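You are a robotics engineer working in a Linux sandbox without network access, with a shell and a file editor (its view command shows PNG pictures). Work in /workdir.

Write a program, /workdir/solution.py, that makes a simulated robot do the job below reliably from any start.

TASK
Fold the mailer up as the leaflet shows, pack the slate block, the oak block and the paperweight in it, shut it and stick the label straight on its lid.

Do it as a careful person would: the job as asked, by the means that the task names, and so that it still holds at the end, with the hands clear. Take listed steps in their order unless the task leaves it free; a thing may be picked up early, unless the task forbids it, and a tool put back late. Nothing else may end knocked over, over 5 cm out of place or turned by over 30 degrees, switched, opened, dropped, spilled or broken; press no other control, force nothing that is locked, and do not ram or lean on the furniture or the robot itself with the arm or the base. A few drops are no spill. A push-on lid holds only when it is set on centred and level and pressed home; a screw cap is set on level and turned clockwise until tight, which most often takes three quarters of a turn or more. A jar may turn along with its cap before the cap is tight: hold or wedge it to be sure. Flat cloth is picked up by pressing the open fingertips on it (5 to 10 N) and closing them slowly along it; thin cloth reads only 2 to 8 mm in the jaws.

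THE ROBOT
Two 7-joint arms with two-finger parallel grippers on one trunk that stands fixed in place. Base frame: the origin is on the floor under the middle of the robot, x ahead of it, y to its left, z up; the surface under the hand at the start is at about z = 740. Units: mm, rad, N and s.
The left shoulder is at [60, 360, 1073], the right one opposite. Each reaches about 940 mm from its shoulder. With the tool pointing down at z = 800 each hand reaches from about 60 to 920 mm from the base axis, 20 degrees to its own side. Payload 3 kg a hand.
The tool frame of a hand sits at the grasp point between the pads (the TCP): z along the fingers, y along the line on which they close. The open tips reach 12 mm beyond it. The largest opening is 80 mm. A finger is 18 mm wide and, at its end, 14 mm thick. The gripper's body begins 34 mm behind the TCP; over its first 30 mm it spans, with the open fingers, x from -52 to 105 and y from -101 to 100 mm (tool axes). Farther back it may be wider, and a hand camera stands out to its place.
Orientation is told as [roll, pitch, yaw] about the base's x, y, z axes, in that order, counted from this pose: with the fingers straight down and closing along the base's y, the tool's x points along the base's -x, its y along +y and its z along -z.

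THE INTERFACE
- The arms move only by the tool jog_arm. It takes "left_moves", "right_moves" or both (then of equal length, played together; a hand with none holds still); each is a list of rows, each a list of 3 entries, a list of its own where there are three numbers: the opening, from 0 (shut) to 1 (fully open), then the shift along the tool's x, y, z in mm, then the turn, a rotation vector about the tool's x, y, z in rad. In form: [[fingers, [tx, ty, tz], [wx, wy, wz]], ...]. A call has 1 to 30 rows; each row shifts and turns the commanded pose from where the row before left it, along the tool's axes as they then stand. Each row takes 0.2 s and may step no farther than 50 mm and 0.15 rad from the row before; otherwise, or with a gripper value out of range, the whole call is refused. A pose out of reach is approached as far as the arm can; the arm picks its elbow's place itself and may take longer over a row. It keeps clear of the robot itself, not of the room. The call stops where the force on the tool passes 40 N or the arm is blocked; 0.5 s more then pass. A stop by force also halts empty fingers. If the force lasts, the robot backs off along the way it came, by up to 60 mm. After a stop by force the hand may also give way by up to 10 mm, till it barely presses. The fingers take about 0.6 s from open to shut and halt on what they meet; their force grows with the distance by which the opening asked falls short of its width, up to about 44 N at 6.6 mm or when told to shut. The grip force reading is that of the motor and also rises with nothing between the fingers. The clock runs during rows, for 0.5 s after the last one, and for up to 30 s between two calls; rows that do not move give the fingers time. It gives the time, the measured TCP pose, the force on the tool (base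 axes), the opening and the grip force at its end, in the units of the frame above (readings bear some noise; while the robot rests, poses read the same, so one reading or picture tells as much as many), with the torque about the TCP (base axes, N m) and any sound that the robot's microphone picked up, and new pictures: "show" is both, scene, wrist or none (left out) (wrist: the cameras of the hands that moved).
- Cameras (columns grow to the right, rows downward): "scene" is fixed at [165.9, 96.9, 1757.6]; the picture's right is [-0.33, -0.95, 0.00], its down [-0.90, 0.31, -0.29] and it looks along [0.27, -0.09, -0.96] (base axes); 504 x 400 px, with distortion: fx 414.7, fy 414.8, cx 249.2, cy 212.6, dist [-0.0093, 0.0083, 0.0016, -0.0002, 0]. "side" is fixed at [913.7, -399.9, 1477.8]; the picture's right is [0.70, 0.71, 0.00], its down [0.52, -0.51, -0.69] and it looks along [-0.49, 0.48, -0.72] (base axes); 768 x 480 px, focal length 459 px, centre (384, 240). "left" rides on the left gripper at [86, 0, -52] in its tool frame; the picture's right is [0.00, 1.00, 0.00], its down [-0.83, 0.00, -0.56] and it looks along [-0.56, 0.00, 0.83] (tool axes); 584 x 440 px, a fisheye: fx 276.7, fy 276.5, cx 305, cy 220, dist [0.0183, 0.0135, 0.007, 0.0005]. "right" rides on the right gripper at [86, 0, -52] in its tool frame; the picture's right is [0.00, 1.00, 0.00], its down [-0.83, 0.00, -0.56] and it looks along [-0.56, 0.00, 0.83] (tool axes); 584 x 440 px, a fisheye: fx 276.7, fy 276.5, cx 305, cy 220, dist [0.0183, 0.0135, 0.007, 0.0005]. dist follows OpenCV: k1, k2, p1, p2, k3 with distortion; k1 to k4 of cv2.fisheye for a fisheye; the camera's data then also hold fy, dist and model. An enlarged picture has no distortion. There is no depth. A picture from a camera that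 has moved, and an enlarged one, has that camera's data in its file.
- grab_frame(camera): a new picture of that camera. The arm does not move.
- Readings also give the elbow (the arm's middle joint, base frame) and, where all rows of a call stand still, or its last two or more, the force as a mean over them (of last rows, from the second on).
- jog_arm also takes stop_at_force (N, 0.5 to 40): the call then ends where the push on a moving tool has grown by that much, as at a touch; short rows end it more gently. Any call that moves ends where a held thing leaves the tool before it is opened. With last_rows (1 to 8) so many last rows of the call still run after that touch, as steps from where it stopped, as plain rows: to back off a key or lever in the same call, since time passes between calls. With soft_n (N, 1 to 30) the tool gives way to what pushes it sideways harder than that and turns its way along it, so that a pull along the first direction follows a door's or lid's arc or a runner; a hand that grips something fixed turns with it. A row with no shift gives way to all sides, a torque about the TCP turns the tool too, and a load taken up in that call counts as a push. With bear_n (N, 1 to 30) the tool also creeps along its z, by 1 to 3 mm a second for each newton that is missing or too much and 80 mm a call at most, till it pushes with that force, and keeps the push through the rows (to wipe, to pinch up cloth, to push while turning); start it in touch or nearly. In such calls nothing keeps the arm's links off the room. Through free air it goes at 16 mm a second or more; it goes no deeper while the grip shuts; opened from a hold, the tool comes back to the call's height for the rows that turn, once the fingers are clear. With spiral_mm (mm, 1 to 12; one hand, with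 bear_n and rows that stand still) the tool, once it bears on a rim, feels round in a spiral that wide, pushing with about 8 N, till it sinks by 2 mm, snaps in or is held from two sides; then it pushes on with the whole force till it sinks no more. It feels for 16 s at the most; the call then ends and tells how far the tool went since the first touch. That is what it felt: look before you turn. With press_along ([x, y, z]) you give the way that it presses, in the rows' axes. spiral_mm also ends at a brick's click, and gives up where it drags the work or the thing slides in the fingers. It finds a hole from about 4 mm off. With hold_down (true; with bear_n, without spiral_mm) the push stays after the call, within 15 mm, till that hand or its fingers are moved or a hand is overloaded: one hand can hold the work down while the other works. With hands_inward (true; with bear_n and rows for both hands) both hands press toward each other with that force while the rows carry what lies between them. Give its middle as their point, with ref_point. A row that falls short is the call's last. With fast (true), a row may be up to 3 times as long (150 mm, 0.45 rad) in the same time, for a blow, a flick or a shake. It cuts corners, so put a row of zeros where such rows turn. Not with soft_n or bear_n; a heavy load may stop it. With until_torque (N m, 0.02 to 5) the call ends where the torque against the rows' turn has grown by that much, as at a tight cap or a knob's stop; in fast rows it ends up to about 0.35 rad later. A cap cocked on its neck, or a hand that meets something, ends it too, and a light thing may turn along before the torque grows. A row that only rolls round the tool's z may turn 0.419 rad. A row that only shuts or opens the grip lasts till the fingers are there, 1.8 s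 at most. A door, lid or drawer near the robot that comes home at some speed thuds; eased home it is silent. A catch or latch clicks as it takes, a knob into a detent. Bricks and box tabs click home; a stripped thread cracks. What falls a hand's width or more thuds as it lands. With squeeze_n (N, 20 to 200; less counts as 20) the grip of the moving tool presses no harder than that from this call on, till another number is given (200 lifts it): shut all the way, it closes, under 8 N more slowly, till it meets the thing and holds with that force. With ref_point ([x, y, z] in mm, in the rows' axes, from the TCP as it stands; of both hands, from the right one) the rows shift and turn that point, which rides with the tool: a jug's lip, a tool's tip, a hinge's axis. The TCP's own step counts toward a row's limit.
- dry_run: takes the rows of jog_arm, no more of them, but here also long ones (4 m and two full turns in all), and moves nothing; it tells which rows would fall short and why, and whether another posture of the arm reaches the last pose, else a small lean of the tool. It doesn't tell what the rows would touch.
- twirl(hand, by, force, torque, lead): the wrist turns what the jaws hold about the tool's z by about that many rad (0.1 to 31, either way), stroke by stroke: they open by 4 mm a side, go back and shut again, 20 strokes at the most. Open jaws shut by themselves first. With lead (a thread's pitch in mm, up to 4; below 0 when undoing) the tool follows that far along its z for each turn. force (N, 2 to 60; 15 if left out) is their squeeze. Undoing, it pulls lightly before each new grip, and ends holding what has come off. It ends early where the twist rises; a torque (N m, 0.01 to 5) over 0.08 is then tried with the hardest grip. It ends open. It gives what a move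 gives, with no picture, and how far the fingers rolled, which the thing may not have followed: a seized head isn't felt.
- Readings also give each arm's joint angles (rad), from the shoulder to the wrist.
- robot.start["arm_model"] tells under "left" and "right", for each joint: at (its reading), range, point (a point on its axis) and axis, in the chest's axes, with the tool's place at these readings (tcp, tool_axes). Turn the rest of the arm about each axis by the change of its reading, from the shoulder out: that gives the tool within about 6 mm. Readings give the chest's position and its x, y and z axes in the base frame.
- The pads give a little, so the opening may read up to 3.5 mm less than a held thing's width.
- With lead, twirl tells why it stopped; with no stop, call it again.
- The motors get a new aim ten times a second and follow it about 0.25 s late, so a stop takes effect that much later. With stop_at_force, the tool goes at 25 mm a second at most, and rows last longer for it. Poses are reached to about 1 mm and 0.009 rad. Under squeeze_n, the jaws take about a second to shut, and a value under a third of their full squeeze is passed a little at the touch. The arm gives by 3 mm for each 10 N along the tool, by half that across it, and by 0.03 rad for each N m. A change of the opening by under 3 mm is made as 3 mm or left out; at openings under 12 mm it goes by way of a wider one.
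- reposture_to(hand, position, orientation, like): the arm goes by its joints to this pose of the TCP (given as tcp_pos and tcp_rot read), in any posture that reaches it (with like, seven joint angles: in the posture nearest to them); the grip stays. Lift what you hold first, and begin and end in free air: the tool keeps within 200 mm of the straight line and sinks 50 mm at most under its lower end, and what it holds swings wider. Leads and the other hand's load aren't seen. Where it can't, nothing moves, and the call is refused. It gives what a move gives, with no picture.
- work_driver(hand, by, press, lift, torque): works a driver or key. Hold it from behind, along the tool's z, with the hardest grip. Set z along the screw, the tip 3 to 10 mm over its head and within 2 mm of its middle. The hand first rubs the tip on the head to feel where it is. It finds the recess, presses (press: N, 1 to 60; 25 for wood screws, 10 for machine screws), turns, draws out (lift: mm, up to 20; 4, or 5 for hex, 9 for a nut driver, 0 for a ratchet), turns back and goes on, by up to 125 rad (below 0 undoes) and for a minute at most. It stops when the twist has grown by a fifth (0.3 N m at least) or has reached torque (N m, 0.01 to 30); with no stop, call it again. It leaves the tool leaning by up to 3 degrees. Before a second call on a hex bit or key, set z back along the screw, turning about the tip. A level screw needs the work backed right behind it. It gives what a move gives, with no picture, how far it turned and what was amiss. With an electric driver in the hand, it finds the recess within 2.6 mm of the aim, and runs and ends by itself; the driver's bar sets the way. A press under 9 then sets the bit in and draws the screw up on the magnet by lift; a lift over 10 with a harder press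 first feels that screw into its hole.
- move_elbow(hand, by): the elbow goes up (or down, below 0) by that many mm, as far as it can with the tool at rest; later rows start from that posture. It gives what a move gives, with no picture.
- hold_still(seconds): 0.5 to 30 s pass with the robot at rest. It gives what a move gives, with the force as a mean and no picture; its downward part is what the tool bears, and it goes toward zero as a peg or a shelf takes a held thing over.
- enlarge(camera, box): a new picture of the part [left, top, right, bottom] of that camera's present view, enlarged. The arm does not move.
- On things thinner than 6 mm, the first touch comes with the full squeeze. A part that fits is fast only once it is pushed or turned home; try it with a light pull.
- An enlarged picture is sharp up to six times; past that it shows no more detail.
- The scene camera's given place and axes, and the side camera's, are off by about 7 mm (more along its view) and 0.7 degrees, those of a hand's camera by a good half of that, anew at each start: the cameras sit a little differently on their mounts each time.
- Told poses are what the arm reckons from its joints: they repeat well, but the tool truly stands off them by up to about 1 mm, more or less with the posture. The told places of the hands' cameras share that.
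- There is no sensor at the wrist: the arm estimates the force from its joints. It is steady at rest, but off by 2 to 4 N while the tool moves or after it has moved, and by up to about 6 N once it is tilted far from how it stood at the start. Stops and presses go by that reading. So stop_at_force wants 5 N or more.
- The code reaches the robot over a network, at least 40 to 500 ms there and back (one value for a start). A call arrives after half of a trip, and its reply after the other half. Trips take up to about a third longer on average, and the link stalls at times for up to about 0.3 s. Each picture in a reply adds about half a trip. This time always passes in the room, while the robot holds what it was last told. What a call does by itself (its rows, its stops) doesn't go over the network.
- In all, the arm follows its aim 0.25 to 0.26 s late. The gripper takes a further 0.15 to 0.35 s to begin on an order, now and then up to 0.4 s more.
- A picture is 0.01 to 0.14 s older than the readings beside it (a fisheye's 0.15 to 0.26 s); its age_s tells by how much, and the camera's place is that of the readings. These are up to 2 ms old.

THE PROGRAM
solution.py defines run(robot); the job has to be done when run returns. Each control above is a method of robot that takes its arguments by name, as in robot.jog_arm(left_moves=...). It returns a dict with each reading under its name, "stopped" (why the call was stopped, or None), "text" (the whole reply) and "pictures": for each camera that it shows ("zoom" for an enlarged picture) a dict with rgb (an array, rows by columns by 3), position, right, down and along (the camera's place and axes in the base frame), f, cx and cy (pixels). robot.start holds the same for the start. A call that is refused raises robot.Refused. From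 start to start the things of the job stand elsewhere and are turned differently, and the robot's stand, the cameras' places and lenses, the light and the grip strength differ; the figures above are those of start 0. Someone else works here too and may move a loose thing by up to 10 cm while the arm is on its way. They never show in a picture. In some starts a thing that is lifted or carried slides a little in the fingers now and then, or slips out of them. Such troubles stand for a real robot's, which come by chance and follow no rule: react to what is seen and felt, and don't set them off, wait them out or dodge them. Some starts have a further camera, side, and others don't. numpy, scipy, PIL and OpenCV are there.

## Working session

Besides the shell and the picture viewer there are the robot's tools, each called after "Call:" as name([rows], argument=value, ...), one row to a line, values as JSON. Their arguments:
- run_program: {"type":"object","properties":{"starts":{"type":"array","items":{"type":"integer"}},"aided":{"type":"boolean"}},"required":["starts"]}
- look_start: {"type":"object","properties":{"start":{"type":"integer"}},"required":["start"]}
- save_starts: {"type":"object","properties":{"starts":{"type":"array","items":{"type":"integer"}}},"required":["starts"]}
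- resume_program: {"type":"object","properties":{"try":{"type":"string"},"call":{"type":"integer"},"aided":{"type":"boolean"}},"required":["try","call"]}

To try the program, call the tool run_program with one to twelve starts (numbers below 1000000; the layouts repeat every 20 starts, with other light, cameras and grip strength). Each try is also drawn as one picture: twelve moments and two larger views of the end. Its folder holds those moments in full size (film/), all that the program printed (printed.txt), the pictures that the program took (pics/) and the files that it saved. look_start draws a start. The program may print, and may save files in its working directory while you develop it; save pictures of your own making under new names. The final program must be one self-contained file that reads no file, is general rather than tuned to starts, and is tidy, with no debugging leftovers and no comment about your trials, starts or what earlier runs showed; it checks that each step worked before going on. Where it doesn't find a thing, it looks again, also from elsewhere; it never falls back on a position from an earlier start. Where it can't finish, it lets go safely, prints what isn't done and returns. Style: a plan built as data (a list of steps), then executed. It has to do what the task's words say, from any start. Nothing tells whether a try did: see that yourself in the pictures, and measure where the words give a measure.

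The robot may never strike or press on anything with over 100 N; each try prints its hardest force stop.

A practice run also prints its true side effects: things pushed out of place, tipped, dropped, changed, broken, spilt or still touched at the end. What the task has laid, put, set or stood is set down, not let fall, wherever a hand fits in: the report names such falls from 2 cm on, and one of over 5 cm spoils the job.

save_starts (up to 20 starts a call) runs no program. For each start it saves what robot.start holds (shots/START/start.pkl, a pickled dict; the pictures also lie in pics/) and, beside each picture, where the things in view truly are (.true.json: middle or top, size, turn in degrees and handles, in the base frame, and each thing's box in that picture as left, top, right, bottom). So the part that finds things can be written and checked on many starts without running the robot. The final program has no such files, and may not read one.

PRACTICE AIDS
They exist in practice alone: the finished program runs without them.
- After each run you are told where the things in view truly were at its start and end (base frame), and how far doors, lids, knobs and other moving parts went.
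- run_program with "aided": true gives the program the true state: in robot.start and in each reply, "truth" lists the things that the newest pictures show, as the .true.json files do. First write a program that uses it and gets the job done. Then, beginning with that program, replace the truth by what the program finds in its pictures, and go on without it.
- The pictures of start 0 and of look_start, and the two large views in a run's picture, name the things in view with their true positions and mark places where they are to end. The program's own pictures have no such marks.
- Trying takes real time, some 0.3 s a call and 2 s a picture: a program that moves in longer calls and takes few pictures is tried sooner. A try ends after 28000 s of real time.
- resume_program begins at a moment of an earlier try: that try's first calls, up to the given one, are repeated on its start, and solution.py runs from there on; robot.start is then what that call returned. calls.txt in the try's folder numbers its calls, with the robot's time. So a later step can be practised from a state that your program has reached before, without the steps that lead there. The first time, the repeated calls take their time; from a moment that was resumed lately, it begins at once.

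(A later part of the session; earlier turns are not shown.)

Call:
run_program(starts=[137,138,140,141,144,145,146,147,149,150,152,154], aided=true)

```text
start 137: the program ran to its end; ended at 1457 s after 736 calls; force stops 0; side effects: none; picture: runs/106_start137/film.png
truly, at the start (base frame, mm): mailer middle [535.0, 118.0, 741.0], turned -71.0 degrees; slate block middle [431.0, -171.0, 748.0], turned -37.0 degrees; mailer inside top [539.0, 119.0, 743.0], turned -71.0 degrees; oak block middle [605.0, -191.0, 748.0], turned -127.0 degrees; paperweight middle [765.0, -137.0, 749.0], turned 159.0 degrees; label middle [544.0, 394.0, 815.0], turned -82.0 degrees; label feeder middle [584.0, 400.0, 777.0], turned -82.0 degrees; mailer left back ear middle [578.0, 251.0, 741.0], turned to 0.0 degrees (shut 90.0, open 0.0); mailer left outer wall middle [495.0, 239.0, 741.0], turned to -0.0 degrees (shut 90.0, open 0.0); mailer left wall top middle [483.0, 273.0, 741.0], turned to -0.0 degrees (shut 90.0, open 0.0); mailer left lid wing middle [660.0, 273.0, 741.0], turned to 0.0 degrees (shut 90.0, open 0.0); mailer left inner wall middle [471.0, 307.0, 741.0], turned to -0.0 degrees (shut 90.0, open 0.0); mailer back wall middle [616.0, 145.0, 741.0], turned to -0.0 degrees (shut 90.0, open 0.0); mailer lid middle [695.0, 172.0, 741.0], turned to -0.0 degrees (shut 90.0, open 0.0); mailer left front ear middle [420.0, 198.0, 741.0], turned to -0.0 degrees (shut 90.0, open 0.0); lamp plug middle [740.0, -460.0, 932.0], turned 0.0 degrees
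truly, at the end (base frame, mm): mailer middle [535.0, 31.0, 741.0], turned -76.0 degrees; slate block middle [518.0, 81.0, 751.0], turned -166.0 degrees; mailer inside top [539.0, 32.0, 743.0], turned -76.0 degrees; oak block middle [526.0, 42.0, 751.0], turned 14.0 degrees; paperweight middle [536.0, -5.0, 752.0], turned 14.0 degrees; label middle [537.0, 16.0, 808.0], turned -76.0 degrees; polishing cloth middle [435.0, -504.0, 861.0], its own corners [[336.0, -397.0, 861.0], [325.0, -591.0, 861.0], [522.0, -604.0, 862.0], [533.0, -410.0, 862.0]], 100% lying open; silver polish tin lid middle [605.0, -500.0, 879.0], turned -90.0 degrees; silver polish tin middle [605.0, -500.0, 870.0], turned -90.0 degrees; mailer left wall top middle [514.0, 118.0, 808.0], turned to 93.2 degrees (shut 90.0, open 0.0); label feeder middle [584.0, 400.0, 777.0], turned -82.0 degrees; mailer left outer wall middle [513.0, 122.0, 775.0], turned to 89.6 degrees (shut 90.0, open 0.0); mailer left lid wing middle [517.0, 112.0, 782.0], turned to 88.1 degrees (shut 90.0, open 0.0); mailer left front ear middle [485.0, 111.0, 774.0], turned to 89.5 degrees (shut 90.0, open 0.0); mailer left inner wall middle [515.0, 115.0, 775.0], turned to 87.2 degrees (shut 90.0, open 0.0); mailer left back ear middle [541.0, 125.0, 773.0], turned to 89.5 degrees (shut 90.0, open 0.0)
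truly, parts that move: mailer left back ear turns from 90 (shut) to 0 (open) degrees: 0 at the start, -1.1 to 161.2 on the way, 89.5 at the end; mailer left outer wall turns from 90 (shut) to 0 (open) degrees: -0 at the start, -1.6 to 90.5 on the way, 89.6 at the end; mailer left wall top turns from 90 (shut) to 0 (open) degrees: -0 at the start, -0.3 to 98.9 on the way, 93.2 at the end; mailer left lid wing turns from 90 (shut) to 0 (open) degrees: 0 at the start, -5.3 to 90.6 on the way, 88.1 at the end; mailer left inner wall turns from 90 (shut) to 0 (open) degrees: -0 at the start, -0.3 to 111.2 on the way, 87.2 at the end; mailer back wall turns from 90 (shut) to 0 (open) degrees: -0 at the start, -0.2 to 91.2 on the way, 91.1 at the end; mailer lid turns from 90 (shut) to 0 (open) degrees: -0 at the start, -5.3 to 91.5 on the way, 91.5 at the end; mailer left front ear turns from 90 (shut) to 0 (open) degrees: -0 at the start, -10.4 to 160.2 on the way, 89.5 at the end

start 138: the program ran to its end; ended at 1464 s after 711 calls; force stops 0; side effects: none; picture: runs/106_start138/film.png
truly, at the start (base frame, mm): mailer middle [523.0, 149.0, 741.0], turned -88.0 degrees; slate block middle [814.0, -150.0, 748.0], turned -90.0 degrees; mailer inside top [527.0, 149.0, 743.0], turned -88.0 degrees; oak block middle [659.0, -68.0, 748.0], turned -178.0 degrees; paperweight middle [729.0, -253.0, 749.0], turned -1.0 degrees; label middle [647.0, 379.0, 815.0], turned -83.0 degrees; label feeder middle [687.0, 384.0, 777.0], turned -83.0 degrees; mailer right inner wall middle [531.0, -51.0, 741.0], turned to -0.0 degrees (shut 90.0, open 0.0); mailer right wall top middle [529.0, -15.0, 741.0], turned to -0.0 degrees (shut 90.0, open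 0.0); mailer left inner wall middle [516.0, 348.0, 741.0], turned to -0.0 degrees (shut 90.0, open 0.0); polishing cloth middle [535.0, -455.0, 861.0], its own corners [[436.0, -347.0, 861.0], [425.0, -541.0, 861.0], [622.0, -554.0, 862.0], [633.0, -360.0, 862.0]], 100% lying open; mailer left back ear middle [602.0, 264.0, 741.0], turned to 0.0 degrees (shut 90.0, open 0.0); mailer left wall top middle [517.0, 312.0, 741.0], turned to -0.0 degrees (shut 90.0, open 0.0); mailer left outer wall middle [518.0, 275.0, 741.0], turned to -0.0 degrees (shut 90.0, open 0.0); mailer right outer wall middle [528.0, 22.0, 741.0], turned to -0.0 degrees (shut 90.0, open 0.0); mailer left lid wing middle [687.0, 261.0, 741.0], turned to 0.0 degrees (shut 90.0, open 0.0)
truly, at the end (base frame, mm): mailer middle [504.0, 85.0, 741.0], turned -84.0 degrees; slate block middle [491.0, 134.0, 751.0], turned -174.0 degrees; mailer inside top [508.0, 85.0, 743.0], turned -84.0 degrees; oak block middle [494.0, 95.0, 751.0], turned 6.0 degrees; paperweight middle [499.0, 48.0, 752.0], turned -174.0 degrees; label middle [506.0, 70.0, 808.0], turned -83.0 degrees; polishing cloth middle [535.0, -455.0, 861.0], its own corners [[436.0, -347.0, 861.0], [425.0, -541.0, 861.0], [622.0, -554.0, 862.0], [633.0, -360.0, 862.0]], 100% lying open; mailer left wall top middle [495.0, 174.0, 808.0], turned to 93.5 degrees (shut 90.0, open 0.0); mailer left front ear middle [465.0, 171.0, 774.0], turned to 89.5 degrees (shut 90.0, open 0.0); mailer left lid wing middle [497.0, 167.0, 782.0], turned to 89.0 degrees (shut 90.0, open 0.0); mailer left outer wall middle [494.0, 178.0, 775.0], turned to 89.6 degrees (shut 90.0, open 0.0); mailer left inner wall middle [495.0, 171.0, 775.0], turned to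 86.0 degrees (shut 90.0, open 0.0); mailer left back ear middle [523.0, 177.0, 773.0], turned to 89.5 degrees (shut 90.0, open 0.0); mailer lid middle [504.0, 85.0, 806.0], turned to 91.5 degrees (shut 90.0, open 0.0); silver polish tin lid middle [705.0, -450.0, 879.0], turned -90.0 degrees; silver polish tin middle [705.0, -450.0, 870.0], turned -90.0 degrees
truly, parts that move: mailer right inner wall turns from 90 (shut) to 0 (open) degrees: -0 at the start, -0 to 109.3 on the way, 86.5 at the end; mailer right wall top turns from 90 (shut) to 0 (open) degrees: -0 at the start, -0.6 to 95 on the way, 93.7 at the end; mailer left inner wall turns from 90 (shut) to 0 (open) degrees: -0 at the start, -0.1 to 108.4 on the way, 86 at the end; mailer left back ear turns from 90 (shut) to 0 (open) degrees: 0 at the start, -0.9 to 161.2 on the way, 89.5 at the end; mailer left wall top turns from 90 (shut) to 0 (open) degrees: -0 at the start, -0.1 to 99 on the way, 93.5 at the end; mailer left outer wall turns from 90 (shut) to 0 (open) degrees: -0 at the start, -0.3 to 90.5 on the way, 89.6 at the end; mailer right outer wall turns from 90 (shut) to 0 (open) degrees: -0 at the start, -0 to 90.4 on the way, 89.6 at the end; mailer left lid wing turns from 90 (shut) to 0 (open) degrees: 0 at the start, -1.3 to 90.8 on the way, 89 at the end

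start 140: the program ran to its end; ended at 1495 s after 698 calls; force stops 0; side effects: none; picture: runs/106_start140/film.png
truly, at the start (base frame, mm): mailer middle [357.0, 135.0, 741.0], turned -65.0 degrees; slate block middle [608.0, -68.0, 748.0], turned -150.0 degrees; mailer inside top [360.0, 136.0, 743.0], turned -65.0 degrees; oak block middle [707.0, -151.0, 748.0], turned -143.0 degrees; paperweight middle [514.0, -224.0, 749.0], turned -55.0 degrees; label middle [548.0, 406.0, 815.0], turned -72.0 degrees; mailer left lid wing middle [465.0, 301.0, 741.0], turned to 0.0 degrees (shut 90.0, open 0.0); mailer lid middle [510.0, 205.0, 741.0], turned to -0.0 degrees (shut 90.0, open 0.0); mailer tuck flap middle [582.0, 238.0, 741.0], turned to -0.0 degrees (shut 90.0, open 0.0); label feeder middle [586.0, 419.0, 777.0], turned -72.0 degrees; mailer left back ear middle [386.0, 272.0, 741.0], turned to 0.0 degrees (shut 90.0, open 0.0); mailer back wall middle [434.0, 170.0, 741.0], turned to -0.0 degrees (shut 90.0, open 0.0); lamp plug middle [690.0, -460.0, 932.0], turned 0.0 degrees; mailer right lid wing middle [554.0, 107.0, 741.0], turned to 0.0 degrees (shut 90.0, open 0.0); mailer left outer wall middle [304.0, 250.0, 741.0], turned to -0.0 degrees (shut 90.0, open 0.0); mailer right back ear middle [479.0, 67.0, 741.0], turned to 0.0 degrees (shut 90.0, open 0.0)
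truly, at the end (base frame, mm): mailer middle [449.0, 30.0, 741.0], turned -86.0 degrees; slate block middle [440.0, 81.0, 751.0], turned 3.0 degrees; mailer inside top [453.0, 30.0, 743.0], turned -86.0 degrees; oak block middle [442.0, 41.0, 751.0], turned -177.0 degrees; paperweight middle [445.0, -7.0, 752.0], turned -176.0 degrees; label middle [447.0, 15.0, 808.0], turned -86.0 degrees; polishing cloth middle [385.0, -504.0, 861.0], its own corners [[286.0, -397.0, 861.0], [275.0, -591.0, 861.0], [472.0, -604.0, 862.0], [483.0, -410.0, 862.0]], 100% lying open; silver polish tin lid middle [555.0, -500.0, 879.0], turned -90.0 degrees; silver polish tin middle [555.0, -500.0, 870.0], turned -90.0 degrees; mailer left wall top middle [443.0, 120.0, 808.0], turned to 93.8 degrees (shut 90.0, open 0.0); label feeder middle [586.0, 419.0, 777.0], turned -72.0 degrees; lamp plug middle [690.0, -460.0, 932.0], turned 0.0 degrees; mailer right wall top middle [455.0, -60.0, 808.0], turned to 93.7 degrees (shut 90.0, open 0.0); mailer left outer wall middle [443.0, 123.0, 775.0], turned to 89.6 degrees (shut 90.0, open 0.0); mailer left lid wing middle [445.0, 112.0, 782.0], turned to 89.0 degrees (shut 90.0, open 0.0); mailer left inner wall middle [443.0, 116.0, 775.0], turned to 85.6 degrees (shut 90.0, open 0.0)
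truly, parts that move: mailer left lid wing turns from 90 (shut) to 0 (open) degrees: 0 at the start, -1.3 to 92.4 on the way, 89 at the end; mailer lid turns from 90 (shut) to 0 (open) degrees: -0 at the start, -5.4 to 91.5 on the way, 91.5 at the end; mailer tuck flap turns from 90 (shut) to 0 (open) degrees: -0 at the start, -0 to 118.1 on the way, 88.1 at the end; mailer left back ear turns from 90 (shut) to 0 (open) degrees: 0 at the start, -1.1 to 161 on the way, 89.5 at the end; mailer back wall turns from 90 (shut) to 0 (open) degrees: -0 at the start, -0.2 to 91.2 on the way, 91.1 at the end; mailer right lid wing turns from 90 (shut) to 0 (open) degrees: 0 at the start, -5.8 to 93.5 on the way, 88.2 at the end; mailer left outer wall turns from 90 (shut) to 0 (open) degrees: -0 at the start, -0.8 to 90.5 on the way, 89.6 at the end; mailer right back ear turns from 90 (shut) to 0 (open) degrees: 0 at the start, -3.8 to 144.9 on the way, 89.5 at the end

start 141: the program ran to its end; ended at 1388 s after 709 calls; force stops 0; side effects: none; picture: runs/106_start141/film.png
truly, at the start (base frame, mm): mailer middle [612.0, 166.0, 741.0], turned 177.0 degrees; slate block middle [634.0, -288.0, 748.0], turned 50.0 degrees; mailer inside top [612.0, 162.0, 743.0], turned 177.0 degrees; oak block middle [725.0, -261.0, 748.0], turned -24.0 degrees; paperweight middle [569.0, -191.0, 749.0], turned 28.0 degrees; label middle [641.0, 435.0, 815.0], turned -90.0 degrees; mailer right front ear middle [504.0, 255.0, 741.0], turned to -0.0 degrees (shut 90.0, open 0.0); mailer right wall top middle [448.0, 174.0, 741.0], turned to -0.0 degrees (shut 90.0, open 0.0); mailer right outer wall middle [485.0, 172.0, 741.0], turned to -0.0 degrees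 (shut 90.0, open 0.0); mailer right inner wall middle [412.0, 176.0, 741.0], turned to -0.0 degrees (shut 90.0, open 0.0); mailer front wall middle [616.0, 251.0, 741.0], turned to 0.0 degrees (shut 90.0, open 0.0); silver polish tin lid middle [655.0, -500.0, 879.0], turned -90.0 degrees; silver polish tin middle [655.0, -500.0, 870.0], turned -90.0 degrees; mailer right back ear middle [495.0, 88.0, 741.0], turned to 0.0 degrees (shut 90.0, open 0.0); mailer tuck flap middle [599.0, -82.0, 741.0], turned to -0.0 degrees (shut 90.0, open 0.0); polishing cloth middle [485.0, -504.0, 861.0], its own corners [[386.0, -397.0, 861.0], [375.0, -591.0, 861.0], [572.0, -604.0, 862.0], [583.0, -410.0, 862.0]], 100% lying open
truly, at the end (base frame, mm): mailer middle [458.0, 73.0, 741.0], turned -82.0 degrees; slate block middle [446.0, 124.0, 751.0], turned -171.0 degrees; mailer inside top [462.0, 74.0, 743.0], turned -82.0 degrees; oak block middle [450.0, 84.0, 751.0], turned -171.0 degrees; paperweight middle [456.0, 37.0, 752.0], turned -172.0 degrees; label middle [457.0, 58.0, 808.0], turned -83.0 degrees; mailer left wall top middle [446.0, 163.0, 808.0], turned to 93.3 degrees (shut 90.0, open 0.0); polishing cloth middle [485.0, -504.0, 861.0], its own corners [[386.0, -397.0, 861.0], [375.0, -591.0, 861.0], [572.0, -604.0, 862.0], [583.0, -410.0, 862.0]], 100% lying open; mailer left lid wing middle [449.0, 155.0, 782.0], turned to 88.9 degrees (shut 90.0, open 0.0); mailer left outer wall middle [445.0, 166.0, 775.0], turned to 89.6 degrees (shut 90.0, open 0.0); mailer left inner wall middle [446.0, 159.0, 775.0], turned to 86.3 degrees (shut 90.0, open 0.0); mailer left back ear middle [474.0, 166.0, 773.0], turned to 89.5 degrees (shut 90.0, open 0.0); mailer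 left front ear middle [417.0, 159.0, 774.0], turned to 89.5 degrees (shut 90.0, open 0.0); mailer lid middle [458.0, 73.0, 806.0], turned to 91.5 degrees (shut 90.0, open 0.0); silver polish tin lid middle [655.0, -500.0, 879.0], turned -90.0 degrees; silver polish tin middle [655.0, -500.0, 870.0], turned -90.0 degrees
truly, parts that move: mailer right front ear turns from 90 (shut) to 0 (open) degrees: -0 at the start, -8.8 to 158.2 on the way, 89.5 at the end; mailer right wall top turns from 90 (shut) to 0 (open) degrees: -0 at the start, -0 to 95 on the way, 93.3 at the end; mailer right outer wall turns from 90 (shut) to 0 (open) degrees: -0 at the start, -0 to 90.5 on the way, 89.6 at the end; mailer right inner wall turns from 90 (shut) to 0 (open) degrees: -0 at the start, -0 to 110.6 on the way, 87.1 at the end; mailer front wall turns from 90 (shut) to 0 (open) degrees: 0 at the start, 0 to 139.3 on the way, 89.2 at the end; mailer right back ear turns from 90 (shut) to 0 (open) degrees: 0 at the start, -1.2 to 147.3 on the way, 89.5 at the end; mailer tuck flap turns from 90 (shut) to 0 (open) degrees: -0 at the start, -0 to 115 on the way, 88.1 at the end; mailer lid turns from 90 (shut) to 0 (open) degrees: -0 at the start, -5.5 to 91.5 on the way, 91.5 at the end

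start 144: the program ran to its end; ended at 1539 s after 688 calls; force stops 0; side effects: none; picture: runs/106_start144/film.png
truly, at the start (base frame, mm): mailer middle [358.0, 77.0, 741.0], turned -74.0 degrees; slate block middle [545.0, -211.0, 748.0], turned -137.0 degrees; mailer inside top [361.0, 78.0, 743.0], turned -74.0 degrees; oak block middle [641.0, -278.0, 748.0], turned 62.0 degrees; paperweight middle [608.0, -115.0, 749.0], turned -73.0 degrees; label middle [566.0, 387.0, 815.0], turned -122.0 degrees; lamp plug middle [690.0, -460.0, 932.0], turned 0.0 degrees; silver polish tin lid middle [555.0, -500.0, 879.0], turned -90.0 degrees; silver polish tin middle [555.0, -500.0, 870.0], turned -90.0 degrees; label feeder middle [600.0, 366.0, 777.0], turned -122.0 degrees; mailer left lid wing middle [489.0, 226.0, 741.0], turned to 0.0 degrees (shut 90.0, open 0.0); mailer tuck flap middle [596.0, 146.0, 741.0], turned to -0.0 degrees (shut 90.0, open 0.0); mailer lid middle [519.0, 124.0, 741.0], turned to -0.0 degrees (shut 90.0, open 0.0); polishing cloth middle [385.0, -504.0, 861.0], its own corners [[286.0, -397.0, 861.0], [275.0, -591.0, 861.0], [472.0, -604.0, 862.0], [483.0, -410.0, 862.0]], 100% lying open; mailer left back ear middle [406.0, 208.0, 741.0], turned to 0.0 degrees (shut 90.0, open 0.0); mailer back wall middle [439.0, 101.0, 741.0], turned to -0.0 degrees (shut 90.0, open 0.0)
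truly, at the end (base frame, mm): mailer middle [482.0, 2.0, 741.0], turned -87.0 degrees; slate block middle [472.0, 52.0, 751.0], turned -176.0 degrees; mailer inside top [486.0, 2.0, 743.0], turned -87.0 degrees; oak block middle [473.0, 13.0, 751.0], turned -176.0 degrees; paperweight middle [477.0, -34.0, 752.0], turned -177.0 degrees; label middle [478.0, -15.0, 808.0], turned -87.0 degrees; polishing cloth middle [385.0, -504.0, 861.0], its own corners [[286.0, -397.0, 861.0], [275.0, -591.0, 861.0], [472.0, -604.0, 862.0], [483.0, -410.0, 862.0]], 100% lying open; silver polish tin lid middle [555.0, -500.0, 879.0], turned -90.0 degrees; silver polish tin middle [555.0, -500.0, 870.0], turned -90.0 degrees; mailer right wall top middle [487.0, -88.0, 808.0], turned to 93.4 degrees (shut 90.0, open 0.0); label feeder middle [601.0, 365.0, 777.0], turned -122.0 degrees; lamp plug middle [690.0, -460.0, 932.0], turned 0.0 degrees; mailer left wall top middle [476.0, 92.0, 808.0], turned to 93.6 degrees (shut 90.0, open 0.0); mailer right front ear middle [458.0, -90.0, 774.0], turned to 89.5 degrees (shut 90.0, open 0.0); mailer right outer wall middle [487.0, -91.0, 775.0], turned to 89.6 degrees (shut 90.0, open 0.0); mailer right lid wing middle [488.0, -81.0, 782.0], turned to 88.1 degrees (shut 90.0, open 0.0)
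truly, parts that move: mailer left lid wing turns from 90 (shut) to 0 (open) degrees: 0 at the start, -7.7 to 90.6 on the way, 89 at the end; mailer tuck flap turns from 90 (shut) to 0 (open) degrees: -0 at the start, -0 to 113 on the way, 88.1 at the end; mailer lid turns from 90 (shut) to 0 (open) degrees: -0 at the start, -5.2 to 91.5 on the way, 91.5 at the end; mailer left back ear turns from 90 (shut) to 0 (open) degrees: 0 at the start, -1.2 to 160.7 on the way, 89.5 at the end; mailer back wall turns from 90 (shut) to 0 (open) degrees: -0 at the start, -0.2 to 91.2 on the way, 91.1 at the end; mailer left inner wall turns from 90 (shut) to 0 (open) degrees: -0 at the start, -0 to 107.2 on the way, 85.9 at the end; mailer left wall top turns from 90 (shut) to 0 (open) degrees: -0 at the start, -0 to 99.1 on the way, 93.6 at the end; mailer left outer wall turns from 90 (shut) to 0 (open) degrees: -0 at the start, -0.8 to 90.5 on the way, 89.6 at the end

start 145: the program ran to its end; ended at 1323 s after 682 calls; force stops 0; side effects: none; picture: runs/106_start145/film.png
truly, at the start (base frame, mm): mailer middle [543.0, 164.0, 741.0], turned -99.0 degrees; slate block middle [696.0, -118.0, 748.0], turned -97.0 degrees; mailer inside top [547.0, 164.0, 743.0], turned -99.0 degrees; oak block middle [619.0, -36.0, 748.0], turned -175.0 degrees; paperweight middle [474.0, -141.0, 749.0], turned 60.0 degrees; label middle [720.0, 420.0, 815.0], turned -122.0 degrees; mailer left front ear middle [479.0, 289.0, 741.0], turned to -0.0 degrees (shut 90.0, open 0.0); mailer left outer wall middle [564.0, 290.0, 741.0], turned to -0.0 degrees (shut 90.0, open 0.0); mailer left wall top middle [570.0, 326.0, 741.0], turned to -0.0 degrees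 (shut 90.0, open 0.0); lamp plug middle [790.0, -410.0, 932.0], turned 0.0 degrees; mailer left inner wall middle [576.0, 361.0, 741.0], turned to -0.0 degrees (shut 90.0, open 0.0); mailer front wall middle [459.0, 178.0, 741.0], turned to 0.0 degrees (shut 90.0, open 0.0); silver polish tin lid middle [655.0, -450.0, 879.0], turned -90.0 degrees; silver polish tin middle [655.0, -450.0, 870.0], turned -90.0 degrees; mailer left back ear middle [644.0, 262.0, 741.0], turned to 0.0 degrees (shut 90.0, open 0.0); mailer right inner wall middle [510.0, -33.0, 741.0], turned to -0.0 degrees (shut 90.0, open 0.0)
truly, at the end (base frame, mm): mailer middle [520.0, 120.0, 741.0], turned -91.0 degrees; slate block middle [517.0, 172.0, 751.0], turned 178.0 degrees; mailer inside top [524.0, 120.0, 743.0], turned -91.0 degrees; oak block middle [517.0, 132.0, 751.0], turned 178.0 degrees; paperweight middle [515.0, 84.0, 752.0], turned -2.0 degrees; label middle [519.0, 104.0, 808.0], turned -92.0 degrees; polishing cloth middle [485.0, -454.0, 861.0], its own corners [[386.0, -347.0, 861.0], [375.0, -541.0, 861.0], [572.0, -554.0, 862.0], [583.0, -360.0, 862.0]], 100% lying open; mailer left wall top middle [522.0, 210.0, 808.0], turned to 93.3 degrees (shut 90.0, open 0.0); mailer left front ear middle [493.0, 210.0, 774.0], turned to 89.5 degrees (shut 90.0, open 0.0); mailer left lid wing middle [524.0, 202.0, 782.0], turned to 89.0 degrees (shut 90.0, open 0.0); mailer left outer wall middle [522.0, 213.0, 775.0], turned to 89.6 degrees (shut 90.0, open 0.0); mailer left inner wall middle [522.0, 206.0, 775.0], turned to 86.1 degrees (shut 90.0, open 0.0); silver polish tin lid middle [655.0, -450.0, 879.0], turned -90.0 degrees; mailer left back ear middle [550.0,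 209.0, 773.0], turned to 89.5 degrees (shut 90.0, open 0.0); silver polish tin middle [655.0, -450.0, 870.0], turned -90.0 degrees; mailer lid middle [520.0, 120.0, 806.0], turned to 91.5 degrees (shut 90.0, open 0.0)
truly, parts that move: mailer left front ear turns from 90 (shut) to 0 (open) degrees: -0 at the start, -11.7 to 160.9 on the way, 89.5 at the end; mailer left outer wall turns from 90 (shut) to 0 (open) degrees: -0 at the start, -0.5 to 90.5 on the way, 89.6 at the end; mailer left wall top turns from 90 (shut) to 0 (open) degrees: -0 at the start, -0.6 to 99.2 on the way, 93.3 at the end; mailer left inner wall turns from 90 (shut) to 0 (open) degrees: -0 at the start, -0 to 108.7 on the way, 86.1 at the end; mailer front wall turns from 90 (shut) to 0 (open) degrees: 0 at the start, 0 to 140.7 on the way, 89.2 at the end; mailer left back ear turns from 90 (shut) to 0 (open) degrees: 0 at the start, -3.7 to 160 on the way, 89.5 at the end; mailer right inner wall turns from 90 (shut) to 0 (open) degrees: -0 at the start, -0 to 111 on the way, 87.9 at the end; mailer right lid wing turns from 90 (shut) to 0 (open) degrees: 0 at the start, -1.4 to 91.4 on the way, 88.1 at the end

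start 146: the program ran to its end; ended at 1319 s after 676 calls; force stops 1, the hardest at 40 N; side effects: none; picture: runs/106_start146/film.png
truly, at the start (base frame, mm): mailer middle [562.0, 141.0, 741.0], turned -55.0 degrees; slate block middle [675.0, -180.0, 748.0], turned -86.0 degrees; mailer inside top [565.0, 143.0, 743.0], turned -55.0 degrees; oak block middle [784.0, -316.0, 748.0], turned -102.0 degrees; paperweight middle [612.0, -241.0, 749.0], turned -172.0 degrees; label middle [742.0, 436.0, 815.0], turned -100.0 degrees; mailer left lid wing middle [638.0, 324.0, 741.0], turned to 0.0 degrees (shut 90.0, open 0.0); mailer left back ear middle [566.0, 281.0, 741.0], turned to 0.0 degrees (shut 90.0, open 0.0); mailer lid middle [700.0, 237.0, 741.0], turned to -0.0 degrees (shut 90.0, open 0.0); mailer back wall middle [631.0, 190.0, 741.0], turned to -0.0 degrees (shut 90.0, open 0.0); mailer tuck flap middle [765.0, 283.0, 741.0], turned to -0.0 degrees (shut 90.0, open 0.0); mailer left outer wall middle [489.0, 245.0, 741.0], turned to -0.0 degrees (shut 90.0, open 0.0); mailer left wall top middle [468.0, 275.0, 741.0], turned to -0.0 degrees (shut 90.0, open 0.0); label feeder middle [782.0, 429.0, 777.0], turned -100.0 degrees; mailer left inner wall middle [447.0, 304.0, 741.0], turned to -0.0 degrees (shut 90.0, open 0.0); silver polish tin lid middle [655.0, -500.0, 879.0], turned -90.0 degrees
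truly, at the end (base frame, mm): mailer middle [451.0, 65.0, 741.0], turned -86.0 degrees; slate block middle [440.0, 117.0, 751.0], turned 4.0 degrees; mailer inside top [455.0, 65.0, 743.0], turned -86.0 degrees; oak block middle [439.0, 77.0, 751.0], turned 5.0 degrees; paperweight middle [448.0, 29.0, 752.0], turned -175.0 degrees; label middle [453.0, 48.0, 808.0], turned -87.0 degrees; polishing cloth middle [485.0, -504.0, 861.0], its own corners [[386.0, -397.0, 861.0], [375.0, -591.0, 861.0], [572.0, -604.0, 862.0], [583.0, -410.0, 862.0]], 100% lying open; mailer left wall top middle [444.0, 155.0, 809.0], turned to 90.1 degrees (shut 90.0, open 0.0); mailer left outer wall middle [443.0, 158.0, 775.0], turned to 89.6 degrees (shut 90.0, open 0.0); mailer left lid wing middle [446.0, 147.0, 782.0], turned to 88.4 degrees (shut 90.0, open 0.0); mailer left inner wall middle [444.0, 151.0, 776.0], turned to 90.0 degrees (shut 90.0, open 0.0); mailer left front ear middle [415.0, 152.0, 774.0], turned to 89.5 degrees (shut 90.0, open 0.0); mailer left back ear middle [472.0, 157.0, 773.0], turned to 89.5 degrees (shut 90.0, open 0.0); silver polish tin lid middle [655.0, -500.0, 879.0], turned -90.0 degrees; mailer lid middle [451.0, 65.0, 806.0], turned to 91.5 degrees (shut 90.0, open 0.0); silver polish tin middle [655.0, -500.0, 870.0], turned -90.0 degrees
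truly, parts that move: mailer left lid wing turns from 90 (shut) to 0 (open) degrees: 0 at the start, -1.3 to 92.9 on the way, 88.4 at the end; mailer left back ear turns from 90 (shut) to 0 (open) degrees: 0 at the start, -1.2 to 161.1 on the way, 89.5 at the end; mailer lid turns from 90 (shut) to 0 (open) degrees: -0 at the start, -5.1 to 91.5 on the way, 91.5 at the end; mailer back wall turns from 90 (shut) to 0 (open) degrees: -0 at the start, -0.2 to 91.2 on the way, 91.1 at the end; mailer tuck flap turns from 90 (shut) to 0 (open) degrees: -0 at the start, -0 to 123.5 on the way, 88.1 at the end; mailer left outer wall turns from 90 (shut) to 0 (open) degrees: -0 at the start, -1.1 to 90.5 on the way, 89.6 at the end; mailer left wall top turns from 90 (shut) to 0 (open) degrees: -0 at the start, -0 to 99 on the way, 90.1 at the end; mailer left inner wall turns from 90 (shut) to 0 (open) degrees: -0 at the start, -0 to 110.6 on the way, 90 at the end

start 147: the program ran to its end; ended at 1342 s after 701 calls; force stops 0; side effects: none; picture: runs/106_start147/film.png
truly, at the start (base frame, mm): mailer middle [611.0, 207.0, 742.0], turned -100.0 degrees; slate block middle [701.0, -182.0, 748.0], turned -124.0 degrees; mailer inside top [615.0, 207.0, 743.0], turned -100.0 degrees; oak block middle [681.0, -299.0, 748.0], turned -125.0 degrees; paperweight middle [767.0, -47.0, 749.0], turned -128.0 degrees; label middle [755.0, 388.0, 815.0], turned -102.0 degrees; mailer left front ear middle [548.0, 333.0, 742.0], turned to -0.0 degrees (shut 90.0, open 0.0); mailer front wall middle [527.0, 222.0, 742.0], turned to 0.0 degrees (shut 90.0, open 0.0); mailer left outer wall middle [633.0, 332.0, 742.0], turned to -0.0 degrees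 (shut 90.0, open 0.0); mailer left wall top middle [639.0, 369.0, 742.0], turned to 0.0 degrees (shut 90.0, open 0.0); mailer left inner wall middle [645.0, 404.0, 741.0], turned to 0.0 degrees (shut 90.0, open 0.0); mailer right front ear middle [509.0, 111.0, 742.0], turned to -0.0 degrees (shut 90.0, open 0.0); mailer left back ear middle [713.0, 304.0, 742.0], turned to 0.0 degrees (shut 90.0, open 0.0); mailer back wall middle [695.0, 193.0, 742.0], turned to -0.0 degrees (shut 90.0, open 0.0); mailer right outer wall middle [589.0, 82.0, 742.0], turned to -0.0 degrees (shut 90.0, open 0.0); polishing cloth middle [585.0, -505.0, 861.0], its own corners [[486.0, -397.0, 861.0], [475.0, -591.0, 861.0], [672.0, -604.0, 862.0], [683.0, -410.0, 862.0]], 100% lying open
truly, at the end (base frame, mm): mailer middle [513.0, 38.0, 741.0], turned -82.0 degrees; slate block middle [501.0, 90.0, 751.0], turned 8.0 degrees; mailer inside top [517.0, 39.0, 743.0], turned -82.0 degrees; oak block middle [504.0, 50.0, 751.0], turned 8.0 degrees; paperweight middle [512.0, 2.0, 752.0], turned 7.0 degrees; label middle [515.0, 23.0, 808.0], turned -82.0 degrees; mailer left wall top middle [501.0, 128.0, 808.0], turned to 93.8 degrees (shut 90.0, open 0.0); polishing cloth middle [585.0, -505.0, 861.0], its own corners [[486.0, -397.0, 861.0], [475.0, -591.0, 861.0], [672.0, -604.0, 862.0], [683.0, -410.0, 862.0]], 100% lying open; mailer left outer wall middle [500.0, 131.0, 775.0], turned to 89.6 degrees (shut 90.0, open 0.0); mailer left front ear middle [472.0, 124.0, 774.0], turned to 89.5 degrees (shut 90.0, open 0.0); mailer left lid wing middle [504.0, 120.0, 782.0], turned to 89.0 degrees (shut 90.0, open 0.0); mailer left inner wall middle [501.0, 124.0, 775.0], turned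 to 85.6 degrees (shut 90.0, open 0.0); mailer left back ear middle [529.0, 132.0, 773.0], turned to 89.5 degrees (shut 90.0, open 0.0); mailer right wall top middle [525.0, -51.0, 808.0], turned to 93.4 degrees (shut 90.0, open 0.0); mailer right front ear middle [496.0, -55.0, 774.0], turned to 89.5 degrees (shut 90.0, open 0.0); mailer right outer wall middle [525.0, -54.0, 775.0], turned to 89.6 degrees (shut 90.0, open 0.0)
truly, parts that move: mailer left front ear turns from 90 (shut) to 0 (open) degrees: -0 at the start, -10.2 to 160.6 on the way, 89.5 at the end; mailer front wall turns from 90 (shut) to 0 (open) degrees: 0 at the start, 0 to 139.9 on the way, 89.3 at the end; mailer left outer wall turns from 90 (shut) to 0 (open) degrees: -0 at the start, -0.2 to 90.5 on the way, 89.6 at the end; mailer left wall top turns from 90 (shut) to 0 (open) degrees: 0 at the start, -0.6 to 99.1 on the way, 93.8 at the end; mailer left inner wall turns from 90 (shut) to 0 (open) degrees: 0 at the start, 0 to 109.5 on the way, 85.6 at the end; mailer right front ear turns from 90 (shut) to 0 (open) degrees: -0 at the start, -10.2 to 157.6 on the way, 89.5 at the end; mailer left back ear turns from 90 (shut) to 0 (open) degrees: 0 at the start, -5.7 to 160.6 on the way, 89.5 at the end; mailer back wall turns from 90 (shut) to 0 (open) degrees: -0 at the start, -0.2 to 91.2 on the way, 91.1 at the end

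start 149: the program ran to its end; ended at 1676 s after 813 calls; force stops 0; side effects: none; picture: runs/106_start149/film.png
truly, at the start (base frame, mm): mailer middle [356.0, 194.0, 741.0], turned -97.0 degrees; slate block middle [605.0, -1.0, 748.0], turned -135.0 degrees; mailer inside top [360.0, 193.0, 743.0], turned -97.0 degrees; oak block middle [422.0, -136.0, 748.0], turned 94.0 degrees; paperweight middle [514.0, -164.0, 749.0], turned 42.0 degrees; label middle [449.0, 459.0, 815.0], turned -52.0 degrees; label feeder middle [480.0, 484.0, 777.0], turned -52.0 degrees; mailer left inner wall middle [382.0, 392.0, 741.0], turned to -0.0 degrees (shut 90.0, open 0.0); mailer left wall top middle [377.0, 356.0, 741.0], turned to -0.0 degrees (shut 90.0, open 0.0); mailer left back ear middle [453.0, 295.0, 741.0], turned to 0.0 degrees (shut 90.0, open 0.0); mailer left outer wall middle [372.0, 320.0, 741.0], turned to -0.0 degrees (shut 90.0, open 0.0); mailer left lid wing middle [536.0, 278.0, 741.0], turned to 0.0 degrees (shut 90.0, open 0.0); mailer leaflet middle [775.0, 90.0, 873.0], turned -96.0 degrees; mailer left front ear middle [288.0, 316.0, 741.0], turned to -0.0 degrees (shut 90.0, open 0.0); silver polish tin lid middle [505.0, -400.0, 879.0], turned -90.0 degrees; mailer right lid wing middle [509.0, 67.0, 741.0], turned to 0.0 degrees (shut 90.0, open 0.0)
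truly, at the end (base frame, mm): mailer middle [478.0, 72.0, 741.0], turned -89.0 degrees; slate block middle [473.0, 124.0, 751.0], turned 0.0 degrees; mailer inside top [482.0, 72.0, 743.0], turned -89.0 degrees; oak block middle [472.0, 84.0, 751.0], turned -179.0 degrees; paperweight middle [474.0, 36.0, 752.0], turned 1.0 degrees; label middle [476.0, 54.0, 808.0], turned -89.0 degrees; silver polish tin lid middle [505.0, -400.0, 879.0], turned -90.0 degrees; silver polish tin middle [505.0, -400.0, 870.0], turned -90.0 degrees; polishing cloth middle [335.0, -404.0, 861.0], its own corners [[236.0, -297.0, 861.0], [225.0, -491.0, 861.0], [422.0, -504.0, 862.0], [433.0, -310.0, 862.0]], 100% lying open; lamp plug middle [640.0, -360.0, 932.0], turned 0.0 degrees; mailer left wall top middle [477.0, 162.0, 808.0], turned to 93.4 degrees (shut 90.0, open 0.0); mailer left outer wall middle [477.0, 165.0, 775.0], turned to 89.6 degrees (shut 90.0, open 0.0); mailer left lid wing middle [479.0, 154.0, 782.0], turned to 89.1 degrees (shut 90.0, open 0.0); mailer left front ear middle [448.0, 162.0, 774.0], turned to 89.5 degrees (shut 90.0, open 0.0); mailer left inner wall middle [477.0, 158.0, 775.0], turned to 86.0 degrees (shut 90.0, open 0.0); label feeder middle [480.0, 484.0, 777.0], turned -52.0 degrees
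truly, parts that move: mailer left inner wall turns from 90 (shut) to 0 (open) degrees: -0 at the start, -0 to 107.5 on the way, 86 at the end; mailer left wall top turns from 90 (shut) to 0 (open) degrees: -0 at the start, -0.7 to 99 on the way, 93.4 at the end; mailer left back ear turns from 90 (shut) to 0 (open) degrees: 0 at the start, -3.4 to 160.6 on the way, 89.5 at the end; mailer left outer wall turns from 90 (shut) to 0 (open) degrees: -0 at the start, -0.7 to 90.5 on the way, 89.6 at the end; mailer left lid wing turns from 90 (shut) to 0 (open) degrees: 0 at the start, -8.1 to 92.7 on the way, 89.1 at the end; mailer left front ear turns from 90 (shut) to 0 (open) degrees: -0 at the start, -11.3 to 160.9 on the way, 89.5 at the end; mailer right lid wing turns from 90 (shut) to 0 (open) degrees: 0 at the start, -1.4 to 90.1 on the way, 88.1 at the end; mailer back wall turns from 90 (shut) to 0 (open) degrees: -0 at the start, -0.2 to 91.1 on the way, 91.1 at the end

start 150: the program ran to its end; ended at 1480 s after 708 calls; force stops 0; side effects: none; picture: runs/106_start150/film.png
truly, at the start (base frame, mm): mailer middle [387.0, 94.0, 741.0], turned -128.0 degrees; slate block middle [683.0, -136.0, 748.0], turned 97.0 degrees; mailer inside top [390.0, 92.0, 743.0], turned -128.0 degrees; oak block middle [537.0, -265.0, 748.0], turned 153.0 degrees; paperweight middle [552.0, -171.0, 749.0], turned 69.0 degrees; label middle [622.0, 342.0, 815.0], turned -64.0 degrees; lamp plug middle [690.0, -460.0, 932.0], turned 0.0 degrees; mailer left wall top middle [487.0, 223.0, 741.0], turned to -0.0 degrees (shut 90.0, open 0.0); mailer left inner wall middle [509.0, 252.0, 741.0], turned to -0.0 degrees (shut 90.0, open 0.0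); mailer left outer wall middle [464.0, 194.0, 741.0], turned to -0.0 degrees (shut 90.0, open 0.0); mailer tuck flap middle [583.0, -58.0, 741.0], turned to -0.0 degrees (shut 90.0, open 0.0); mailer left front ear middle [390.0, 234.0, 741.0], turned to -0.0 degrees (shut 90.0, open 0.0); mailer right lid wing middle [454.0, -93.0, 741.0], turned to 0.0 degrees (shut 90.0, open 0.0); mailer left back ear middle [522.0, 132.0, 741.0], turned to 0.0 degrees (shut 90.0, open 0.0); silver polish tin lid middle [555.0, -500.0, 879.0], turned -90.0 degrees; silver polish tin middle [555.0, -500.0, 870.0], turned -90.0 degrees
truly, at the end (base frame, mm): mailer middle [461.0, 67.0, 741.0], turned -86.0 degrees; slate block middle [454.0, 118.0, 751.0], turned 3.0 degrees; mailer inside top [465.0, 67.0, 743.0], turned -86.0 degrees; oak block middle [455.0, 78.0, 751.0], turned 3.0 degrees; paperweight middle [459.0, 31.0, 752.0], turned 4.0 degrees; label middle [460.0, 51.0, 808.0], turned -87.0 degrees; polishing cloth middle [385.0, -504.0, 861.0], its own corners [[286.0, -397.0, 861.0], [275.0, -591.0, 861.0], [472.0, -604.0, 862.0], [483.0, -410.0, 862.0]], 100% lying open; mailer left wall top middle [455.0, 157.0, 808.0], turned to 91.3 degrees (shut 90.0, open 0.0); silver polish tin lid middle [555.0, -500.0, 879.0], turned -90.0 degrees; silver polish tin middle [555.0, -500.0, 870.0], turned -90.0 degrees; mailer left lid wing middle [457.0, 150.0, 782.0], turned to 88.1 degrees (shut 90.0, open 0.0); mailer left outer wall middle [455.0, 160.0, 775.0], turned to 89.6 degrees (shut 90.0, open 0.0); mailer left front ear middle [426.0, 155.0, 774.0], turned to 89.5 degrees (shut 90.0, open 0.0); mailer left inner wall middle [455.0, 154.0, 776.0], turned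 to 89.1 degrees (shut 90.0, open 0.0); mailer left back ear middle [483.0, 159.0, 773.0], turned to 89.5 degrees (shut 90.0, open 0.0); lamp plug middle [690.0, -460.0, 932.0], turned 0.0 degrees
truly, parts that move: mailer left wall top turns from 90 (shut) to 0 (open) degrees: -0 at the start, -0.3 to 99 on the way, 91.3 at the end; mailer left inner wall turns from 90 (shut) to 0 (open) degrees: -0 at the start, -0.2 to 110.3 on the way, 89.1 at the end; mailer left outer wall turns from 90 (shut) to 0 (open) degrees: -0 at the start, -1.3 to 90.5 on the way, 89.6 at the end; mailer tuck flap turns from 90 (shut) to 0 (open) degrees: -0 at the start, -1.1 to 122 on the way, 88.1 at the end; mailer left front ear turns from 90 (shut) to 0 (open) degrees: -0 at the start, -11.3 to 160.4 on the way, 89.5 at the end; mailer right lid wing turns from 90 (shut) to 0 (open) degrees: 0 at the start, -9 to 89.8 on the way, 88.1 at the end; mailer left back ear turns from 90 (shut) to 0 (open) degrees: 0 at the start, -1.1 to 161.9 on the way, 89.5 at the end; mailer lid turns from 90 (shut) to 0 (open) degrees: -0 at the start, -5.4 to 91.5 on the way, 91.5 at the end

start 152: the program ran to its end; ended at 1653 s after 716 calls; force stops 0; side effects: none; picture: runs/106_start152/film.png
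truly, at the start (base frame, mm): mailer middle [484.0, 141.0, 741.0], turned -129.0 degrees; slate block middle [701.0, -135.0, 748.0], turned 49.0 degrees; mailer inside top [487.0, 138.0, 743.0], turned -129.0 degrees; oak block middle [595.0, -157.0, 748.0], turned -124.0 degrees; paperweight middle [792.0, -147.0, 749.0], turned -95.0 degrees; label middle [695.0, 438.0, 815.0], turned -115.0 degrees; mailer left outer wall middle [563.0, 240.0, 741.0], turned to -0.0 degrees (shut 90.0, open 0.0); mailer left wall top middle [586.0, 269.0, 741.0], turned to -0.0 degrees (shut 90.0, open 0.0); mailer left front ear middle [489.0, 281.0, 741.0], turned to -0.0 degrees (shut 90.0, open 0.0); mailer left inner wall middle [608.0, 297.0, 741.0], turned to -0.0 degrees (shut 90.0, open 0.0); mailer left back ear middle [620.0, 177.0, 741.0], turned to 0.0 degrees (shut 90.0, open 0.0); mailer front wall middle [418.0, 194.0, 741.0], turned to 0.0 degrees (shut 90.0, open 0.0); lamp plug middle [790.0, -460.0, 932.0], turned 0.0 degrees; mailer back wall middle [551.0, 88.0, 741.0], turned to -0.0 degrees (shut 90.0, open 0.0); label feeder middle [731.0, 421.0, 777.0], turned -115.0 degrees; silver polish tin lid middle [655.0, -500.0, 879.0], turned -90.0 degrees
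truly, at the end (base frame, mm): mailer middle [460.0, 72.0, 741.0], turned -83.0 degrees; slate block middle [447.0, 121.0, 751.0], turned 7.0 degrees; mailer inside top [464.0, 72.0, 743.0], turned -83.0 degrees; oak block middle [454.0, 82.0, 751.0], turned 7.0 degrees; paperweight middle [460.0, 35.0, 752.0], turned 7.0 degrees; label middle [458.0, 58.0, 808.0], turned -81.0 degrees; polishing cloth middle [485.0, -504.0, 861.0], its own corners [[386.0, -397.0, 861.0], [375.0, -591.0, 861.0], [572.0, -604.0, 862.0], [583.0, -410.0, 862.0]], 100% lying open; mailer left wall top middle [448.0, 161.0, 808.0], turned to 93.3 degrees (shut 90.0, open 0.0); mailer left lid wing middle [451.0, 154.0, 782.0], turned to 88.8 degrees (shut 90.0, open 0.0); mailer left outer wall middle [448.0, 165.0, 775.0], turned to 89.6 degrees (shut 90.0, open 0.0); mailer left inner wall middle [449.0, 158.0, 775.0], turned to 86.4 degrees (shut 90.0, open 0.0); mailer left front ear middle [419.0, 158.0, 774.0], turned to 89.5 degrees (shut 90.0, open 0.0); mailer left back ear middle [476.0, 165.0, 773.0], turned to 89.5 degrees (shut 90.0, open 0.0); silver polish tin lid middle [655.0, -500.0, 879.0], turned -90.0 degrees; mailer lid middle [460.0, 72.0, 806.0], turned to 91.5 degrees (shut 90.0, open 0.0); silver polish tin middle [655.0, -500.0, 870.0], turned -90.0 degrees
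truly, parts that move: mailer left outer wall turns from 90 (shut) to 0 (open) degrees: -0 at the start, -0.7 to 90.5 on the way, 89.6 at the end; mailer left wall top turns from 90 (shut) to 0 (open) degrees: -0 at the start, -0.6 to 99 on the way, 93.3 at the end; mailer left front ear turns from 90 (shut) to 0 (open) degrees: -0 at the start, -11.1 to 160.4 on the way, 89.5 at the end; mailer left inner wall turns from 90 (shut) to 0 (open) degrees: -0 at the start, -0 to 108.8 on the way, 86.4 at the end; mailer left back ear turns from 90 (shut) to 0 (open) degrees: 0 at the start, -6.4 to 160.3 on the way, 89.5 at the end; mailer front wall turns from 90 (shut) to 0 (open) degrees: 0 at the start, 0 to 140.4 on the way, 89.3 at the end; mailer back wall turns from 90 (shut) to 0 (open) degrees: -0 at the start, -0.2 to 91.2 on the way, 91.1 at the end; mailer right lid wing turns from 90 (shut) to 0 (open) degrees: 0 at the start, -6 to 89.8 on the way, 88.1 at the end

start 154: the program ran to its end; ended at 1722 s after 682 calls; force stops 0; side effects: none; picture: runs/106_start154/film.png
truly, at the start (base frame, mm): mailer middle [364.0, 50.0, 741.0], turned -78.0 degrees; slate block middle [692.0, -154.0, 748.0], turned 94.0 degrees; mailer inside top [368.0, 51.0, 743.0], turned -78.0 degrees; oak block middle [603.0, -119.0, 748.0], turned -155.0 degrees; paperweight middle [684.0, 31.0, 749.0], turned 82.0 degrees; label middle [430.0, 490.0, 815.0], turned -124.0 degrees; mailer left lid wing middle [505.0, 190.0, 741.0], turned to 0.0 degrees (shut 90.0, open 0.0); lamp plug middle [690.0, -410.0, 932.0], turned 0.0 degrees; mailer left back ear middle [422.0, 178.0, 741.0], turned to 0.0 degrees (shut 90.0, open 0.0); silver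 polish tin lid middle [555.0, -450.0, 879.0], turned -90.0 degrees; silver polish tin middle [555.0, -450.0, 870.0], turned -90.0 degrees; mailer lid middle [529.0, 86.0, 741.0], turned to -0.0 degrees (shut 90.0, open 0.0); mailer left wall top middle [329.0, 210.0, 741.0], turned to -0.0 degrees (shut 90.0, open 0.0); mailer left outer wall middle [337.0, 174.0, 741.0], turned to -0.0 degrees (shut 90.0, open 0.0); mailer left inner wall middle [322.0, 246.0, 741.0], turned to -0.0 degrees (shut 90.0, open 0.0); mailer back wall middle [447.0, 68.0, 741.0], turned to -0.0 degrees (shut 90.0, open 0.0)
truly, at the end (base frame, mm): mailer middle [476.0, 83.0, 741.0], turned -100.0 degrees; slate block middle [479.0, 136.0, 751.0], turned 170.0 degrees; mailer inside top [480.0, 82.0, 743.0], turned -100.0 degrees; oak block middle [471.0, 96.0, 751.0], turned 170.0 degrees; paperweight middle [464.0, 50.0, 752.0], turned 170.0 degrees; label middle [472.0, 68.0, 808.0], turned -101.0 degrees; polishing cloth middle [385.0, -454.0, 861.0], its own corners [[286.0, -347.0, 861.0], [275.0, -541.0, 861.0], [472.0, -554.0, 862.0], [483.0, -360.0, 862.0]], 100% lying open; silver polish tin lid middle [555.0, -450.0, 879.0], turned -90.0 degrees; silver polish tin middle [555.0, -450.0, 870.0], turned -90.0 degrees; mailer left wall top middle [492.0, 172.0, 808.0], turned to 93.5 degrees (shut 90.0, open 0.0); lamp plug middle [690.0, -410.0, 932.0], turned 0.0 degrees; label feeder middle [463.0, 468.0, 777.0], turned -124.0 degrees; mailer left front ear middle [463.0, 177.0, 774.0], turned to 89.5 degrees (shut 90.0, open 0.0); mailer left lid wing middle [492.0, 164.0, 782.0], turned to 88.8 degrees (shut 90.0, open 0.0); mailer left outer wall middle [492.0, 175.0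, 775.0], turned to 89.6 degrees (shut 90.0, open 0.0); mailer left inner wall middle [491.0, 168.0, 775.0], turned to 86.2 degrees (shut 90.0, open 0.0)
truly, parts that move: mailer left lid wing turns from 90 (shut) to 0 (open) degrees: 0 at the start, -7.8 to 90.3 on the way, 88.8 at the end; mailer left back ear turns from 90 (shut) to 0 (open) degrees: 0 at the start, -1.1 to 160.8 on the way, 89.5 at the end; mailer lid turns from 90 (shut) to 0 (open) degrees: -0 at the start, -4.2 to 91.5 on the way, 91.5 at the end; mailer left wall top turns from 90 (shut) to 0 (open) degrees: -0 at the start, -0.2 to 99 on the way, 93.5 at the end; mailer left outer wall turns from 90 (shut) to 0 (open) degrees: -0 at the start, -0.5 to 90.5 on the way, 89.6 at the end; mailer left inner wall turns from 90 (shut) to 0 (open) degrees: -0 at the start, -0.2 to 107.8 on the way, 86.2 at the end; mailer back wall turns from 90 (shut) to 0 (open) degrees: -0 at the start, -0.2 to 91.2 on the way, 91.1 at the end; mailer right inner wall turns from 90 (shut) to 0 (open) degrees: -0 at the start, -0 to 111 on the way, 87.3 at the end
```

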